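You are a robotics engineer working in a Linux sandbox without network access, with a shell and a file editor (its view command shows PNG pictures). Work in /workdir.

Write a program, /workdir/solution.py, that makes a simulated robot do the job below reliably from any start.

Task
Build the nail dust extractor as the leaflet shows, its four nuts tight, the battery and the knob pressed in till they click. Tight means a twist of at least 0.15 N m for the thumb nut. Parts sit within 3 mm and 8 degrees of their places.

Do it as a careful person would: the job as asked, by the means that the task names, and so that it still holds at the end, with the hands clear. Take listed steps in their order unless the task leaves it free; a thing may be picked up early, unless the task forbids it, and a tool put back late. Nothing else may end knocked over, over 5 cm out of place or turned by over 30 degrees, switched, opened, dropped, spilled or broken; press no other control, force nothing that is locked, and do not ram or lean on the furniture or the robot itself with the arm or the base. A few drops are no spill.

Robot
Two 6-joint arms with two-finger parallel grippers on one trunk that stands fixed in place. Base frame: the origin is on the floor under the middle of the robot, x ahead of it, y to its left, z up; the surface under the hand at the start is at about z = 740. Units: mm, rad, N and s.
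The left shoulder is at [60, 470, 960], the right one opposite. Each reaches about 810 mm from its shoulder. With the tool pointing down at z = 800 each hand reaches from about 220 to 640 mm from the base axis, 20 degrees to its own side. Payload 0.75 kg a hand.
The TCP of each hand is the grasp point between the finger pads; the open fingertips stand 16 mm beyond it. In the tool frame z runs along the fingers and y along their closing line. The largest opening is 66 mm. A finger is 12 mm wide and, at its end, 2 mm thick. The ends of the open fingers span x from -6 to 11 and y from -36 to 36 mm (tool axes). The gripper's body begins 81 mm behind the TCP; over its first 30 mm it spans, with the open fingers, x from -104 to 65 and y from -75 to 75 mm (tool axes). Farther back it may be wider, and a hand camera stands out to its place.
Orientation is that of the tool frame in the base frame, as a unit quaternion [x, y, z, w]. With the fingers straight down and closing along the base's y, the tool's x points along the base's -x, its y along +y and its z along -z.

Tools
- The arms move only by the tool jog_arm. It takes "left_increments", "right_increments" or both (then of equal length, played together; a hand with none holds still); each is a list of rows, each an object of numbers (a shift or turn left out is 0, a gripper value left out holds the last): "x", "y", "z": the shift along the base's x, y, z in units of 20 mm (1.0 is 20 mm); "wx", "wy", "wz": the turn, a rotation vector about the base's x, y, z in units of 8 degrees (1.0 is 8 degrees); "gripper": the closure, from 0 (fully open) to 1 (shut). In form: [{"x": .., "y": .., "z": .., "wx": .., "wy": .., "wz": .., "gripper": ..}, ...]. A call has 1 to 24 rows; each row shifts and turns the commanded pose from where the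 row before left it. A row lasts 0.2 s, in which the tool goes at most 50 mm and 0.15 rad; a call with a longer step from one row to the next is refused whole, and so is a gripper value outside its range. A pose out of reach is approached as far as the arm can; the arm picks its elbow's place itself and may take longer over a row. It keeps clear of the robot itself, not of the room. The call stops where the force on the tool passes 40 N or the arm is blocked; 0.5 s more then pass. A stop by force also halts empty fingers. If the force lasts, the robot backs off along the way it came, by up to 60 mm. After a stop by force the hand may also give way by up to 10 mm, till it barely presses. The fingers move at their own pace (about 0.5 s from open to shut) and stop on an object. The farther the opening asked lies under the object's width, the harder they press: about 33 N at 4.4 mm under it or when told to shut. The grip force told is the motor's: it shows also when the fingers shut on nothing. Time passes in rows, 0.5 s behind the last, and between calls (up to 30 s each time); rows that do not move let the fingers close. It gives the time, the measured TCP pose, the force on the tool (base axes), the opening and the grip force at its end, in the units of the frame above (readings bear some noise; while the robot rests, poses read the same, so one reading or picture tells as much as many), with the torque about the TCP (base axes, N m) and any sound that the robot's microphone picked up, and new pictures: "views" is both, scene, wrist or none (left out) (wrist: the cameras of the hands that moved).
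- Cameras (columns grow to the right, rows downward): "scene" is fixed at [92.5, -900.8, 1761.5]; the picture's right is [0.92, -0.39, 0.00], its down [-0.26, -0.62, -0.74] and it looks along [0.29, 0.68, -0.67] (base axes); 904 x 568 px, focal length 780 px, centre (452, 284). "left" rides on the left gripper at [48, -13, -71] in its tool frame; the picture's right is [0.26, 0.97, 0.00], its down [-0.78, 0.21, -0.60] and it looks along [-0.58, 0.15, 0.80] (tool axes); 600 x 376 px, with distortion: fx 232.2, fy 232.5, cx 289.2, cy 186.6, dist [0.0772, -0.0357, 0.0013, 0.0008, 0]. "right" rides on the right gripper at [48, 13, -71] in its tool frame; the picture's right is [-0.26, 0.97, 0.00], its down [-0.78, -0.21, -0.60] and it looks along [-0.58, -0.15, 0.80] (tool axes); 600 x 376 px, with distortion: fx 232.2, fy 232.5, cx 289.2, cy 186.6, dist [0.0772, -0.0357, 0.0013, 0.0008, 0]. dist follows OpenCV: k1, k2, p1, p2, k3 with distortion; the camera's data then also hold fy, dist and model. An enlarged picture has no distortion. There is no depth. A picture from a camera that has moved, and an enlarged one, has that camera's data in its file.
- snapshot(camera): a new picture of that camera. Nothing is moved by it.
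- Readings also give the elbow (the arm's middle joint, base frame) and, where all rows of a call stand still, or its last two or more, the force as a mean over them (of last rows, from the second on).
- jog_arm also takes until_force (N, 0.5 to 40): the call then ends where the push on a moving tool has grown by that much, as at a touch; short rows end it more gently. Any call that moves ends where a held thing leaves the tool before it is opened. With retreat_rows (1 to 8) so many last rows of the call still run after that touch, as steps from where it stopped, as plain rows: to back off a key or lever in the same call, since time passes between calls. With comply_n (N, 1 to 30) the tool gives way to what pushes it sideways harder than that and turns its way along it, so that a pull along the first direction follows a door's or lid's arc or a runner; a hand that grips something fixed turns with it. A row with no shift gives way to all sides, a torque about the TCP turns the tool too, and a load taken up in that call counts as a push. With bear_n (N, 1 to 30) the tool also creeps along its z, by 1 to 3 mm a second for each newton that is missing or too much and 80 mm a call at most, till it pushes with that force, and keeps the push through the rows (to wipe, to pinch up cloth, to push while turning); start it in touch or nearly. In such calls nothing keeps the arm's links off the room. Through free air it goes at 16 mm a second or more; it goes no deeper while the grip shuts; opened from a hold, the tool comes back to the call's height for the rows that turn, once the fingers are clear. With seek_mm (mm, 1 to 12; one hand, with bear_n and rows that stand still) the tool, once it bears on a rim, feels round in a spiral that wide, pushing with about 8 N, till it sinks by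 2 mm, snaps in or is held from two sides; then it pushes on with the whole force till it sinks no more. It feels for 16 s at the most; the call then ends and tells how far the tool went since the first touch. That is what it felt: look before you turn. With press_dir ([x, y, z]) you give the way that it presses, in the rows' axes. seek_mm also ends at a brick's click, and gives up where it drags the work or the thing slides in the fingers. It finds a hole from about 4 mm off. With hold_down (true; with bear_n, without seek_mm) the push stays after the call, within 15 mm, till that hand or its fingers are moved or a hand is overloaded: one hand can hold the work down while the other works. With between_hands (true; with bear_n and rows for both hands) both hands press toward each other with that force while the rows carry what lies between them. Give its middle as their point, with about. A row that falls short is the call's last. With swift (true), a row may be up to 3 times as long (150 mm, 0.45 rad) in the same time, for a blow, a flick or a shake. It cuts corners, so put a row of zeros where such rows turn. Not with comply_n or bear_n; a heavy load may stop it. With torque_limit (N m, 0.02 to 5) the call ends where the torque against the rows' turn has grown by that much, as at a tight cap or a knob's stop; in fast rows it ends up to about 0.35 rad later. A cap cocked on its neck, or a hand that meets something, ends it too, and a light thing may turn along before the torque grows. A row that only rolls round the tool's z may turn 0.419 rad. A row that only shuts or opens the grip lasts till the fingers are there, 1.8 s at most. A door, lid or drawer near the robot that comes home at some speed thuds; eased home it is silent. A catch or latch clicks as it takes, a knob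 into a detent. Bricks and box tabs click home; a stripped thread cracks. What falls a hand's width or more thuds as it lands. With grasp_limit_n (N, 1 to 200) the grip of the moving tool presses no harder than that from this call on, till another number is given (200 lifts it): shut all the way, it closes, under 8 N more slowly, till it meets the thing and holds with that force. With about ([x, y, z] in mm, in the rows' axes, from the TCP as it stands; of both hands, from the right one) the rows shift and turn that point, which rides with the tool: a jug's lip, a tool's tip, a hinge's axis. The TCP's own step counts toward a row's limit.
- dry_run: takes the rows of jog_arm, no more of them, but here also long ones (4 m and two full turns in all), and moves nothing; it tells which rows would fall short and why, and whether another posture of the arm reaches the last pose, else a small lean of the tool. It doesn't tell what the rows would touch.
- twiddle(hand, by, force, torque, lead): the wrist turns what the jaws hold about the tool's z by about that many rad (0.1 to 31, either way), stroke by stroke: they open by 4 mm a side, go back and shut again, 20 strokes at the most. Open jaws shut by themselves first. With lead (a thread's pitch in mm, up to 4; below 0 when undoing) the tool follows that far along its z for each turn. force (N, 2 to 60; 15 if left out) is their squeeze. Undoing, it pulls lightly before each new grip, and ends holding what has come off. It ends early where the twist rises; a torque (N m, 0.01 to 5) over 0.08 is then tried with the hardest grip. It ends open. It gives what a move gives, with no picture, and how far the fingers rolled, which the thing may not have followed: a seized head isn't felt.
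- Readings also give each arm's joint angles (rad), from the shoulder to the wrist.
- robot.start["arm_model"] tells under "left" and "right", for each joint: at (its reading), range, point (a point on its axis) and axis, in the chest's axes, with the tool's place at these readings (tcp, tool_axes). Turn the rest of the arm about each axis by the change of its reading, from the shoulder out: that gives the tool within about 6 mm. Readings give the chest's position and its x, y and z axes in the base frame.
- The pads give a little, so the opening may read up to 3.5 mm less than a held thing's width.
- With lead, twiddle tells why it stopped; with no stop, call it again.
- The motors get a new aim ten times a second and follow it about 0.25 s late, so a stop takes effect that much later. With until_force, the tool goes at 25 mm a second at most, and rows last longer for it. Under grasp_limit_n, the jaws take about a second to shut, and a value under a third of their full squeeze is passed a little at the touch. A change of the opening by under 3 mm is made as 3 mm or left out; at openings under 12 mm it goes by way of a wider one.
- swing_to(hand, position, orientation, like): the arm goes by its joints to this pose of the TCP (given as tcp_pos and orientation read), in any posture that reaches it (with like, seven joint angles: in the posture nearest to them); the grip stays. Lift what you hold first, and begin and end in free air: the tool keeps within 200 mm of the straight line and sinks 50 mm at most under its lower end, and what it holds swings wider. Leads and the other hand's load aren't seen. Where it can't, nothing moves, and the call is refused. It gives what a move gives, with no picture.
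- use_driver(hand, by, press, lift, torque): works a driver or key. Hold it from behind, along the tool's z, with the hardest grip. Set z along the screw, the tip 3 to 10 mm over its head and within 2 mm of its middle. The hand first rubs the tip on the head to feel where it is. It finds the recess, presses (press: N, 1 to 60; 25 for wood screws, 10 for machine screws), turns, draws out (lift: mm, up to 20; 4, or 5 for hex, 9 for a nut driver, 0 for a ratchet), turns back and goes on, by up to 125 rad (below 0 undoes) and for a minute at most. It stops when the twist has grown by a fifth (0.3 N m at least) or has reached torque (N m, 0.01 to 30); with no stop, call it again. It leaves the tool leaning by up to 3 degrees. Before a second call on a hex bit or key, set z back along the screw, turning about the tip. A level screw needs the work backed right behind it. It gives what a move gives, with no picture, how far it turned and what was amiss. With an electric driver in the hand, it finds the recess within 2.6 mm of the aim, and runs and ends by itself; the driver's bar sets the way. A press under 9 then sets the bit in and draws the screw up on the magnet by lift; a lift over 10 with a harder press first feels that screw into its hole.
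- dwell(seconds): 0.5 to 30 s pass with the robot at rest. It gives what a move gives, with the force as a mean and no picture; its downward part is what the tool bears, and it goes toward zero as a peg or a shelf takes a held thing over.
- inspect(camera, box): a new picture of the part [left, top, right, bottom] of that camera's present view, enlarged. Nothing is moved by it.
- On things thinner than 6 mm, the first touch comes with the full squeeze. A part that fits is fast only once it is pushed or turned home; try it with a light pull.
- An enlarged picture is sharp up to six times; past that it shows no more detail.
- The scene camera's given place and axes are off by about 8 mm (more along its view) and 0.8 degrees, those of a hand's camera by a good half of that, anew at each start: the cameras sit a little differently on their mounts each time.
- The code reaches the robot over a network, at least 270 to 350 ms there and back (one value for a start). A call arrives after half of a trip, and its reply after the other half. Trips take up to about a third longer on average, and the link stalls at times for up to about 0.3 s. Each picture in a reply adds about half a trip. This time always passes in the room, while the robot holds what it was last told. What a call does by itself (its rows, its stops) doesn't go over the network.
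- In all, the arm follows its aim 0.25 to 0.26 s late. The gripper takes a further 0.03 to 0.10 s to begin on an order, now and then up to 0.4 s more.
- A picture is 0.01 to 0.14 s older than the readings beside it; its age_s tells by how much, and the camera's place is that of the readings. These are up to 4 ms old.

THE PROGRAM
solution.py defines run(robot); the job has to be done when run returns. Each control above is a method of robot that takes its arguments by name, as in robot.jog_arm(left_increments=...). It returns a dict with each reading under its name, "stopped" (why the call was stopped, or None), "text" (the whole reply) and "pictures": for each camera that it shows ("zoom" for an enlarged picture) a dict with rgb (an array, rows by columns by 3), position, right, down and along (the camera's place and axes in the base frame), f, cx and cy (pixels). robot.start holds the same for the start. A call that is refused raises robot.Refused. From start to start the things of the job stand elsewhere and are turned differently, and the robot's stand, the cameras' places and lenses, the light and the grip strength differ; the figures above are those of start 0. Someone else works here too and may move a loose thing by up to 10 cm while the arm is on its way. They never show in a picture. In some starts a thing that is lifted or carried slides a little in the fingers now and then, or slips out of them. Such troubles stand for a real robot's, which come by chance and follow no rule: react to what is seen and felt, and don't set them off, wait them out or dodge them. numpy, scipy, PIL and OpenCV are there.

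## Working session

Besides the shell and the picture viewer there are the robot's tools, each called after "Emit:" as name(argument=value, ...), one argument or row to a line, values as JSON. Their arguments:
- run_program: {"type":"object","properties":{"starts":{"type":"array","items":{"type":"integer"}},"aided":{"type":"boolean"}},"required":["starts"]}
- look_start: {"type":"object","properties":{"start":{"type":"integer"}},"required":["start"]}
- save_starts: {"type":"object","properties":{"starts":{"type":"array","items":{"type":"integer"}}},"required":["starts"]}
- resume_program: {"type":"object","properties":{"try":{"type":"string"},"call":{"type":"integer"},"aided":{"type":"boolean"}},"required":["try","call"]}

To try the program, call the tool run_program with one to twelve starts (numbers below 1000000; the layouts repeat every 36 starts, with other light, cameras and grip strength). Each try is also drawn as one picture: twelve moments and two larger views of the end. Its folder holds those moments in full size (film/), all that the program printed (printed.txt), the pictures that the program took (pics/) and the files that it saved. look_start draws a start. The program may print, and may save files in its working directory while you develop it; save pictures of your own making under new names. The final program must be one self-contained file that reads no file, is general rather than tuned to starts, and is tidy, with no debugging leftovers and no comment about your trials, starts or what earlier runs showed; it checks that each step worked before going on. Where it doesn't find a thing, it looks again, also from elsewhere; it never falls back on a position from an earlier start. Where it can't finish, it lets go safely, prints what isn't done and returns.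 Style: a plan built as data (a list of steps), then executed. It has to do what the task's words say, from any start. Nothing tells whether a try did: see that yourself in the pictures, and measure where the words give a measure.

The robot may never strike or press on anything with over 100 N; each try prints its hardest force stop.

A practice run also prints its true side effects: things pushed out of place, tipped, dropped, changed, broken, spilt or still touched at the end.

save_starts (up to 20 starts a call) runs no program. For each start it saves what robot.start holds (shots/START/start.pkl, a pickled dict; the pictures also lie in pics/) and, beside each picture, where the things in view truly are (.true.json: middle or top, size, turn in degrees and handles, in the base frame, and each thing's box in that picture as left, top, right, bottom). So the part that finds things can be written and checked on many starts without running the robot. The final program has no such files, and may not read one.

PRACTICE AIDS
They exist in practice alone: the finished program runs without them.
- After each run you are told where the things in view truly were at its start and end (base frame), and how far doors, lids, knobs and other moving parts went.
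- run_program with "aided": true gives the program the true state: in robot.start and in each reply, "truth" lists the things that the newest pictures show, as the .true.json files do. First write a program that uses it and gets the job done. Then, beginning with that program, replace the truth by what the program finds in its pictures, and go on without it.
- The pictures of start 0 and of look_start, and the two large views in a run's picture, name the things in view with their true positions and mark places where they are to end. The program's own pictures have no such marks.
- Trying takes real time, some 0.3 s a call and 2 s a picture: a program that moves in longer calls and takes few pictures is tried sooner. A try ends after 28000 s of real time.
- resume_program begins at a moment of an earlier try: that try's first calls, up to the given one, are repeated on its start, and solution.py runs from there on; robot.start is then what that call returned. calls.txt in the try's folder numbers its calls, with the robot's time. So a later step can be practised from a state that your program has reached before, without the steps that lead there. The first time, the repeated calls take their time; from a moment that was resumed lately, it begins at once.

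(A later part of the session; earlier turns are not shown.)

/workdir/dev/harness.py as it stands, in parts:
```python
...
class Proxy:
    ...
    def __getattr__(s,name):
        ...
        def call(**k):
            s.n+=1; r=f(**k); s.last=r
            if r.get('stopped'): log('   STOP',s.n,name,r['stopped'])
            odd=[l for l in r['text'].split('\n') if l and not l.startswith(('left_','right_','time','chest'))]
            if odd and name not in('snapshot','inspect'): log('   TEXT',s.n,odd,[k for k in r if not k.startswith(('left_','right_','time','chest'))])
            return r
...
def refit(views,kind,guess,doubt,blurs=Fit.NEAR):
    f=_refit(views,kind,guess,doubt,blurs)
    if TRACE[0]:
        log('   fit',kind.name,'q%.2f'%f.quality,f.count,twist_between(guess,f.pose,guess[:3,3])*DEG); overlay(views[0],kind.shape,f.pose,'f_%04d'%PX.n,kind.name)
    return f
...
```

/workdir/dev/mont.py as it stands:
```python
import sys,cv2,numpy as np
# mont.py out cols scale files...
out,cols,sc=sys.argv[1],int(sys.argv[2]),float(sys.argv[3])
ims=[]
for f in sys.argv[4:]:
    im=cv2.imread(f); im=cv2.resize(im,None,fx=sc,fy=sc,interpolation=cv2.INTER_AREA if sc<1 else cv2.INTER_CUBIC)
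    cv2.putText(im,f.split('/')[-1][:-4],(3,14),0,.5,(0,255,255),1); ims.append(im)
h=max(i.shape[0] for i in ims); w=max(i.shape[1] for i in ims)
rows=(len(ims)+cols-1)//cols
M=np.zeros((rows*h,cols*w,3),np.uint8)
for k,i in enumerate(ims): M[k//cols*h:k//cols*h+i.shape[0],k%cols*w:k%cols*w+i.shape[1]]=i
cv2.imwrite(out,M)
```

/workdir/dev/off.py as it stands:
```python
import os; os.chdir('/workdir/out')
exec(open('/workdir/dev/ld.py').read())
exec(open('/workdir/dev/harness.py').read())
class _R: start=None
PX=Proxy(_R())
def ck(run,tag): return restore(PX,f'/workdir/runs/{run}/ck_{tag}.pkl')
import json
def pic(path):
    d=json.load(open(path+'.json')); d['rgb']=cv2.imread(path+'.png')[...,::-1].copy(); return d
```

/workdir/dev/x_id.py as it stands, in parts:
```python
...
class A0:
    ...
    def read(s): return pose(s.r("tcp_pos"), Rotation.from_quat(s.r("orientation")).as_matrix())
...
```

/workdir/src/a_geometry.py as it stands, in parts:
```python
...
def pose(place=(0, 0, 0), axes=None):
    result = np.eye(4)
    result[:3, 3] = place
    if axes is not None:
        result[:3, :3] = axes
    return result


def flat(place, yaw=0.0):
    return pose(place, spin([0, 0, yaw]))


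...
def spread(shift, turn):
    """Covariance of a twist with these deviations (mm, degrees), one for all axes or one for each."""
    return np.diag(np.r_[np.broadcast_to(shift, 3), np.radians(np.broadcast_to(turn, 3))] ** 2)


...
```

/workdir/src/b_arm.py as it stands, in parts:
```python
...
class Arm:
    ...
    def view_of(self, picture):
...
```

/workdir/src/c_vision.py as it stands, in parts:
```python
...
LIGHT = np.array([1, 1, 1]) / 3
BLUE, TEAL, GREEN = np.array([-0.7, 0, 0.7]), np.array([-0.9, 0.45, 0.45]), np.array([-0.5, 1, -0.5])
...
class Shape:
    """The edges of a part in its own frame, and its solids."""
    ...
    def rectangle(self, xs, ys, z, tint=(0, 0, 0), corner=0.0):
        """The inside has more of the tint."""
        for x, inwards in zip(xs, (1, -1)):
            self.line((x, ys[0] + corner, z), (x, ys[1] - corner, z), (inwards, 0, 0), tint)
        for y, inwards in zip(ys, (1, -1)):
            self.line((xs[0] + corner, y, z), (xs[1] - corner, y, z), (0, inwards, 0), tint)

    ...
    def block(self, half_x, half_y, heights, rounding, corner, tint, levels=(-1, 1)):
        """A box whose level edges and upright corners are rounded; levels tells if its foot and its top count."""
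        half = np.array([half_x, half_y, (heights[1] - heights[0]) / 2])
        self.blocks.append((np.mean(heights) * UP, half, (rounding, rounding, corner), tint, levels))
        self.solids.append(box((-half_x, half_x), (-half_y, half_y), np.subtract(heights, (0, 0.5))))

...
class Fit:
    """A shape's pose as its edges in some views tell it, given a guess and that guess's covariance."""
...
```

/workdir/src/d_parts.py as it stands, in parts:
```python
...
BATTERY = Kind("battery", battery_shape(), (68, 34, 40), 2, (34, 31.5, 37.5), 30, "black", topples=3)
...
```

```bash
cd /workdir && cut -c1-220 runs/025_start15/log.txt; python dev/mont.py out/m.png 3 0.8 runs/024_start15/f_07{38,46}p.jpg runs/024_start15/f_0750p.jpg runs/024_start15/f_0792p.jpg runs/024_start15/f_0856p.jpg runs/024_start15/f_0899p.jpg; ls runs/024_start15/*.jpg
```

```text
   TEXT 752 ["left joints allow a turn about the tool's z of: [2.793, -3.142]"] ['stopped', 'text', "left joints allow a turn about the tool's z of", 'pictures']
   TEXT 753 ["left joints allow a turn about the tool's z of: [2.967, -2.967]"] ['stopped', 'text', "left joints allow a turn about the tool's z of", 'pictures']
   TEXT 754 ["left joints allow a turn about the tool's z of: [2.967, -2.967]"] ['stopped', 'text', "left joints allow a turn about the tool's z of", 'pictures']
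   TEXT 755 ["left joints allow a turn about the tool's z of: [2.967, -2.967]"] ['stopped', 'text', "left joints allow a turn about the tool's z of", 'pictures']
   TEXT 756 ["left joints allow a turn about the tool's z of: [2.967, -2.967]"] ['stopped', 'text', "left joints allow a turn about the tool's z of", 'pictures']
   TEXT 757 ["left joints allow a turn about the tool's z of: [2.967, -2.967]"] ['stopped', 'text', "left joints allow a turn about the tool's z of", 'pictures']
   TEXT 758 ["left joints allow a turn about the tool's z of: [2.967, -2.967]"] ['stopped', 'text', "left joints allow a turn about the tool's z of", 'pictures']
   TEXT 759 ["left joints allow a turn about the tool's z of: [2.967, -2.967]"] ['stopped', 'text', "left joints allow a turn about the tool's z of", 'pictures']
   poke 759 tip [ -42.1 -108.1   67.7] ez 0.2 F [ 0.6 -0.9  3.3] T [ 2.9  1.6 -0.1] lag [ -3. -13.   2.   2.  -0.  -9.] {}
   TEXT 760 ["left joints allow a turn about the tool's z of: [2.967, -2.967]"] ['stopped', 'text', "left joints allow a turn about the tool's z of", 'pictures']
   poke 760 tip [ -41.8 -108.4   66.5] ez -0.1 F [ 1.3 -2.3  3.5] T [2.4 1.8 0.4] lag [ -3. -14.   4.   2.  -2.  -9.] {}
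   TEXT 761 ["left joints allow a turn about the tool's z of: [2.967, -2.967]"] ['stopped', 'text', "left joints allow a turn about the tool's z of", 'pictures']
   poke 761 tip [ -41.4 -108.3   65.7] ez -0.8 F [ 0.  -0.9  6.8] T [2.4 2.3 0. ] lag [ -4. -11.   3.   3.  -0. -10.] {}
   TEXT 762 ["left joints allow a turn about the tool's z of: [2.967, -2.967]"] ['stopped', 'text', "left joints allow a turn about the tool's z of", 'pictures']
   poke 762 tip [ -41.3 -108.3   65.5] ez -2.1 F [ 2.9 -3.1 11.1] T [2.9 2.9 0.4] lag [ -5. -10.   4.   3.  -4. -11.] {}
   TEXT 763 ["left joints allow a turn about the tool's z of: [2.967, -2.967]"] ['stopped', 'text', "left joints allow a turn about the tool's z of", 'pictures']
   poke 763 tip [ -41.2 -108.3   65.4] ez -3.5 F [ 3.  -2.  12.7] T [2.9 3.  0.1] lag [ -4.  -6.   4.   2.  -4. -10.] {}
   TEXT 764 ["left joints allow a turn about the tool's z of: [2.967, -2.967]"] ['stopped', 'text', "left joints allow a turn about the tool's z of", 'pictures']
   poke 764 tip [ -41.2 -108.3   65.4] ez -5.0 F [-2.6  2.4 12.9] T [3.  2.6 0.5] lag [ -4.  -4.   5.   2.  -8. -10.] {}
   TEXT 765 ["left joints allow a turn about the tool's z of: [2.967, -2.967]"] ['stopped', 'text', "left joints allow a turn about the tool's z of", 'pictures']
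   poke 765 tip [ -41.1 -108.3   65.4] ez -6.5 F [-3.1  2.4 15.7] T [4.  4.  0.2] lag [ -5.  -1.   6.   2. -11. -10.] {}
   TEXT 766 ["left joints allow a turn about the tool's z of: [2.967, -2.967]"] ['stopped', 'text', "left joints allow a turn about the tool's z of", 'pictures']
   poke 766 tip [ -40.9 -108.3   65.2] ez -7.8 F [ 0.1  0.3 18. ] T [4.6 4.4 0.3] lag [ -5.   2.   4.   3. -11. -11.] {}
   TEXT 767 ["left joints allow a turn about the tool's z of: [2.967, -2.967]", 'heard: snap'] ['stopped', 'text', "left joints allow a turn about the tool's z of", 'heard', 'pictures']
   poke 767 tip [ -41.1 -108.1   64.3] ez -8.4 F [-0.8  1.1 19.5] T [4.7 4.7 0.2] lag [ -5.   4.   3.   3. -11. -11.] {}
   TEXT 768 ["left joints allow a turn about the tool's z of: [2.967, -2.967]"] ['stopped', 'text', "left joints allow a turn about the tool's z of", 'pictures']
   poke 768 tip [ -41.  -108.1   64.3] ez -9.9 F [-1.   1.2 21.2] T [4.9 4.6 0.5] lag [ -5.   7.   4.   3. -15.  -9.] {}
   TEXT 769 ["left joints allow a turn about the tool's z of: [2.967, -2.967]"] ['stopped', 'text', "left joints allow a turn about the tool's z of", 'pictures']
   poke 769 tip [ -41.  -108.2   64.3] ez -11.4 F [-2.5  3.  21. ] T [4.8 4.7 0.2] lag [ -5.   9.   6.   3. -19.  -9.] {}
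   TEXT 770 ["left joints allow a turn about the tool's z of: [2.967, -2.967]"] ['stopped', 'text', "left joints allow a turn about the tool's z of", 'pictures']
   poke 770 tip [ -40.9 -108.2   64.3] ez -12.9 F [-7.3  8.3 23.7] T [ 4.   4.  -0.1] lag [ -5.  12.   5.   2. -20.  -8.] {}
   TEXT 771 ["left joints allow a turn about the tool's z of: [2.967, -2.967]"] ['stopped', 'text', "left joints allow a turn about the tool's z of", 'pictures']
   poke 771 tip [ -40.8 -108.3   64.3] ez -14.4 F [-8.   9.  24.1] T [4.8 4.5 0.1] lag [ -5.  15.   6.   2. -23.  -9.] {}
   TEXT 772 ["left joints allow a turn about the tool's z of: [2.967, -2.967]"] ['stopped', 'text', "left joints allow a turn about the tool's z of", 'pictures']
   poke 772 tip [ -40.8 -108.3   64.3] ez -15.9 F [-9.1  8.4 26.8] T [5.6 5.6 0.3] lag [ -5.  17.   7.   2. -27.  -9.] {}
   TEXT 773 ["left joints allow a turn about the tool's z of: [2.967, -2.967]"] ['stopped', 'text', "left joints allow a turn about the tool's z of", 'pictures']
   poke 773 tip [ -40.6 -108.5   64.2] ez -17.3 F [-8.9 10.4 29.7] T [6.5 5.9 0.3] lag [ -5.  21.   6.   4. -26.  -9.] {}
   TEXT 774 ["left joints allow a turn about the tool's z of: [2.967, -2.967]"] ['stopped', 'text', "left joints allow a turn about the tool's z of", 'pictures']
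   poke 774 tip [ -40.5 -108.6   64.2] ez -18.8 F [-10.   11.5  31.2] T [6.1 6.5 0.3] lag [ -5.  23.   7.   4. -30.  -9.] {}
   TEXT 775 ["left joints allow a turn about the tool's z of: [2.967, -2.967]"] ['stopped', 'text', "left joints allow a turn about the tool's z of", 'pictures']
   poke 775 tip [ -40.4 -108.5   64. ] ez -20.1 F [-11.1  13.1  32.4] T [6.7 6.9 0.2] lag [ -6.  26.   8.   4. -33. -10.] {}
   TEXT 776 ["left joints allow a turn about the tool's z of: [2.967, -2.967]"] ['stopped', 'text', "left joints allow a turn about the tool's z of", 'pictures']
   poke 776 tip [ -40.3 -108.6   64. ] ez -21.6 F [-11.9  12.6  34.2] T [7.2 7.  0.3] lag [ -5.  29.   7.   3. -34.  -9.] {}
   STOP 777 jog_arm stopped in row 3 (left hand): the force on the tool passed its limit at 42 N (the readings are from after the stop); the commanded pose is now the measured one
   TEXT 777 ["left joints allow a turn about the tool's z of: [2.967, -2.967]", 'stops so far: 1, the hardest at 42 N', 'stopped in row 3 (left hand): the force on the tool passed its limit at 42 N (the readings are from
Traceback (most recent call last):
  File "solution.py", line 1673, in run
    try: main(PX)
         ~~~~^^^^
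  File "solution.py", line 1730, in main
    poke(w,arm,(-42,-108,65.4),heading(th.middle-arm.chain.shoulder),0,42,1.5); TRACE[0]=True
    ~~~~^^^^^^^^^^^^^^^^^^^^^^^^^^^^^^^^^^^^^^^^^^^^^^^^^^^^^^^^^^^^^^^^^^^^^^
  File "solution.py", line 1722, in poke
    arm.follow([raised(arm.target,-step)],2); st(arm,'poke',b.housing)
    ~~~~~~~~~~^^^^^^^^^^^^^^^^^^^^^^^^^^^^^^
  File "solution.py", line 335, in follow
    self.play(postures, hold)
    ~~~~~~~~~^^^^^^^^^^^^^^^^
  File "solution.py", line 1689, in play
    _play(self,*a,**k)
    ~~~~~^^^^^^^^^^^^^
  File "solution.py", line 329, in play
    self.send(commands + commands[-1:] * hold)
    ~~~~~~~~~^^^^^^^^^^^^^^^^^^^^^^^^^^^^^^^^^
  File "solution.py", line 308, in send
    self.jog(rows[first:first + 24], **options)
    ~~~~~~~~^^^^^^^^^^^^^^^^^^^^^^^^^^^^^^^^^^^
  File "solution.py", line 314, in jog
    raise Stopped(self.reply["stopped"])
<run_path>.Stopped: stopped in row 3 (left hand): the force on the tool passed its limit at 42 N (the readings are from after the stop); the commanded pose is now the measured one

runs/024_start15/f_0720.jpg
runs/024_start15/f_0729.jpg
runs/024_start15/f_0731.jpg
runs/024_start15/f_0738p.jpg
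runs/024_start15/f_0746p.jpg
runs/024_start15/f_0750.jpg
runs/024_start15/f_0750p.jpg
runs/024_start15/f_0792.jpg
runs/024_start15/f_0792p.jpg
runs/024_start15/f_0796.jpg
runs/024_start15/f_0804.jpg
runs/024_start15/f_0806.jpg
runs/024_start15/f_0825.jpg
runs/024_start15/f_0835.jpg
runs/024_start15/f_0837.jpg
runs/024_start15/f_0844p.jpg
runs/024_start15/f_0852p.jpg
runs/024_start15/f_0856.jpg
runs/024_start15/f_0856p.jpg
runs/024_start15/f_0899.jpg
runs/024_start15/f_0899p.jpg
runs/024_start15/f_0904.jpg
runs/024_start15/f_0912.jpg
runs/024_start15/f_0914.jpg
runs/024_start15/f_0933.jpg
runs/024_start15/f_0941.jpg
runs/024_start15/f_0944.jpg
runs/024_start15/f_0951p.jpg
runs/024_start15/f_0959p.jpg
runs/024_start15/f_0963.jpg
runs/024_start15/f_0963p.jpg
```

```bash
cd /workdir && sed -i "s/('left_','right_','time','chest'))\]$/('left','right','time','chest'))]/; s/log('   TEXT',s.n,odd,\[k for k in r if not k.startswith(('left_','right_','time','chest'))\])/log('   TEXT',s.n,odd)/" dev/harness.py && grep -n TEXT -B1 dev/harness.py; python dev/mont.py out/m.png 3 0.9 runs/024_start15/f_0750p.jpg runs/024_start15/f_0796.jpg runs/024_start15/f_0804.jpg runs/024_start15/f_0852p.jpg runs/024_start15/f_0899.jpg runs/024_start15/f_0963.jpg
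```

```text
14-            odd=[l for l in r['text'].split('\n') if l and not l.startswith(('left','right','time','chest'))]
15:            if odd and name not in('snapshot','inspect'): log('   TEXT',s.n,odd)
```

View /workdir/out/m.png

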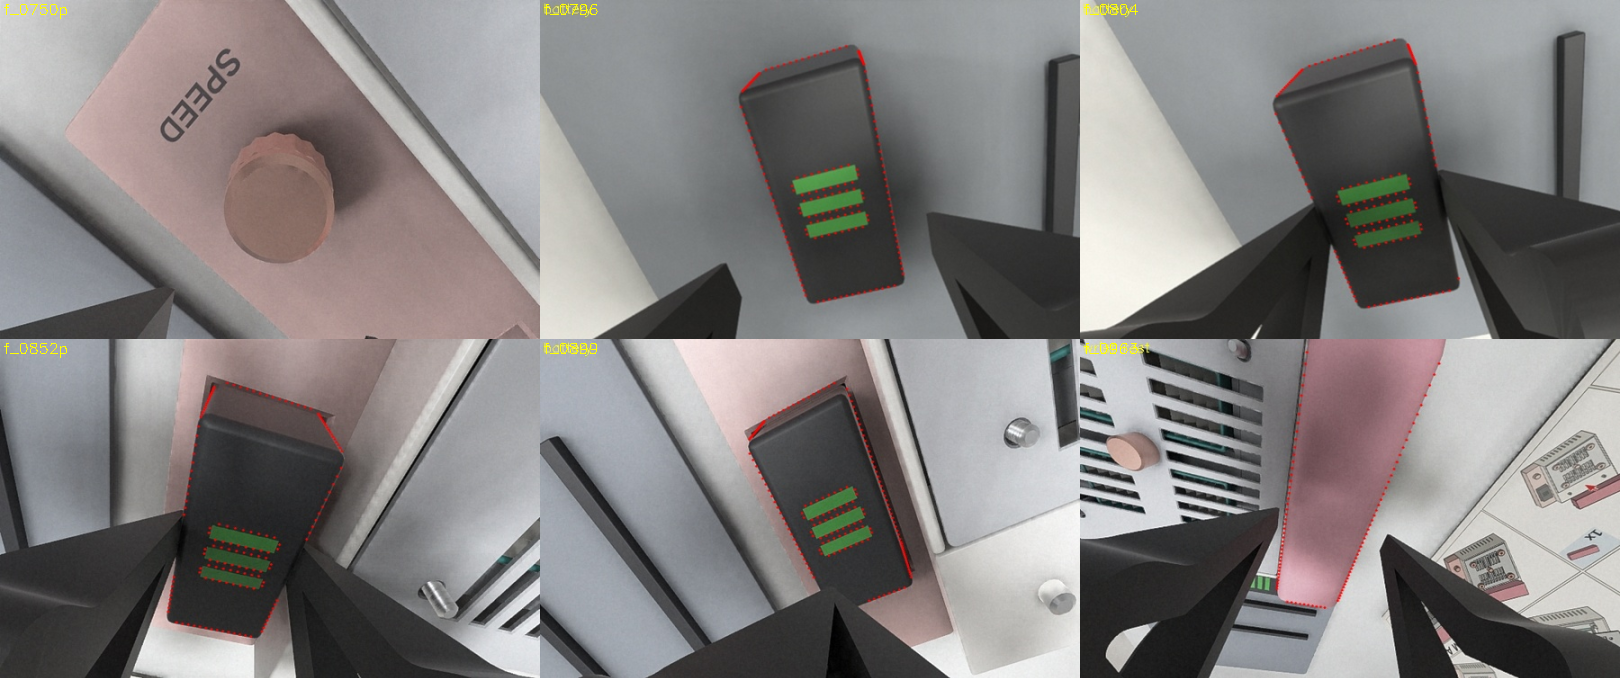

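```bash
cd /workdir && ls runs/024_start15/pics | grep png | tr '\n' ' '; cat > dev/b1.py <<'E'
exec(open('/workdir/dev/off.py').read())
import glob
w=ck('024_start15','knob'); b=w.bench
th=[t for t in b.things if t.kind is BATTERY][0]
fs=sorted(glob.glob('/workdir/runs/024_start15/pics/*_zoom.png'),key=lambda f:int(f.split('/')[-1].split('_')[0]))
def shape(h,bar,hx=33.9,hy=16.8):
    s = Shape(2); s.block(hx, hy, (0, h), 2.5, 2.5, -LIGHT)
    for x in (-7, 0, 7): s.rectangle((x - 2.5, x + 2.5), (-9.5, 9.5), h+bar, GREEN, 1)
    return s
for i,arm,g in ((8,b.arms[1],th.pose),):
  for i in range(6,12):
    v=arm.view_of(pic(fs[i][:-4])); v.covers=[]
    f=refit([v],BATTERY,g,spread([3,3,3],1),Fit.WIDE)
    if f.quality<.6: continue
    print(fs[i][-14:])
    for h in (40,41,42,43):
      for bar in (0,.5):
        f=Fit([v],shape(h,bar),g,spread([3,3,3],1),Fit.WIDE+(1,1),stride=1.5); print(h,bar,'%.3f'%f.quality,f.pose[:3,3])
E
python dev/b1.py
```

```text
1000_zoom.png 1008_zoom.png 1011_zoom.png 1012_left.png 1018_zoom.png 1027_zoom.png 1031_zoom.png 783_zoom.png 792_zoom.png 794_zoom.png 795_left.png 801_zoom.png 809_zoom.png 813_zoom.png 856_zoom.png 860_zoom.png 868_zoom.png 871_zoom.png 890_zoom.png 900_zoom.png 902_zoom.png 903_left.png 909_zoom.png 917_zoom.png 922_zoom.png 965_zoom.png 971_zoom.png 979_zoom.png 981_zoom.png Traceback (most recent call last):
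  File "/workdir/dev/b1.py", line 12, in <module>
    v=arm.view_of(pic(fs[i][:-4])); v.covers=[]
  File "/workdir/src/b_arm.py", line 229, in view_of
    tool = self.chain.forward(q + self.offsets)
                              ~~^~~~~~~~~~~~~~
TypeError: unsupported operand type(s) for +: 'NoneType' and 'float'
```

```bash
cd /workdir && sed -i 's/range(6,12)/(8,)/' dev/b1.py && cat >> dev/b1.py <<'E'
arm=b.arms[0]; v=arm.view_of(pic('/workdir/runs/024_start15/pics/890_zoom')); v.covers=[]
w2=ck('024_start15','battery')
for yaw in np.arange(0,3.14,.1):
    f=refit([v],BATTERY,flat((341.1,-17.6,750),yaw),spread([3,3,3],[1,1,5]),Fit.WIDE)
    if f.quality>.7: g=f.pose
for h in (40,41,42,43):
      for bar in (0,.5):
        f=Fit([v],shape(h,bar),g,spread([3,3,3],1),Fit.WIDE+(1,1),stride=1.5); print(h,bar,'%.3f'%f.quality,f.pose[:3,3])
E
python dev/b1.py
```

```text
40 0 0.759 [340.9 -17.6 750.4]
40 0.5 0.750 [340.9 -17.7 750.2]
41 0 0.765 [340.9 -17.7 749.5]
41 0.5 0.756 [340.9 -17.8 749.2]
42 0 0.767 [340.9 -17.8 748.5]
42 0.5 0.757 [340.9 -17.8 748.2]
43 0 0.768 [340.9 -17.9 747.5]
43 0.5 0.759 [340.9 -17.9 747.3]
```

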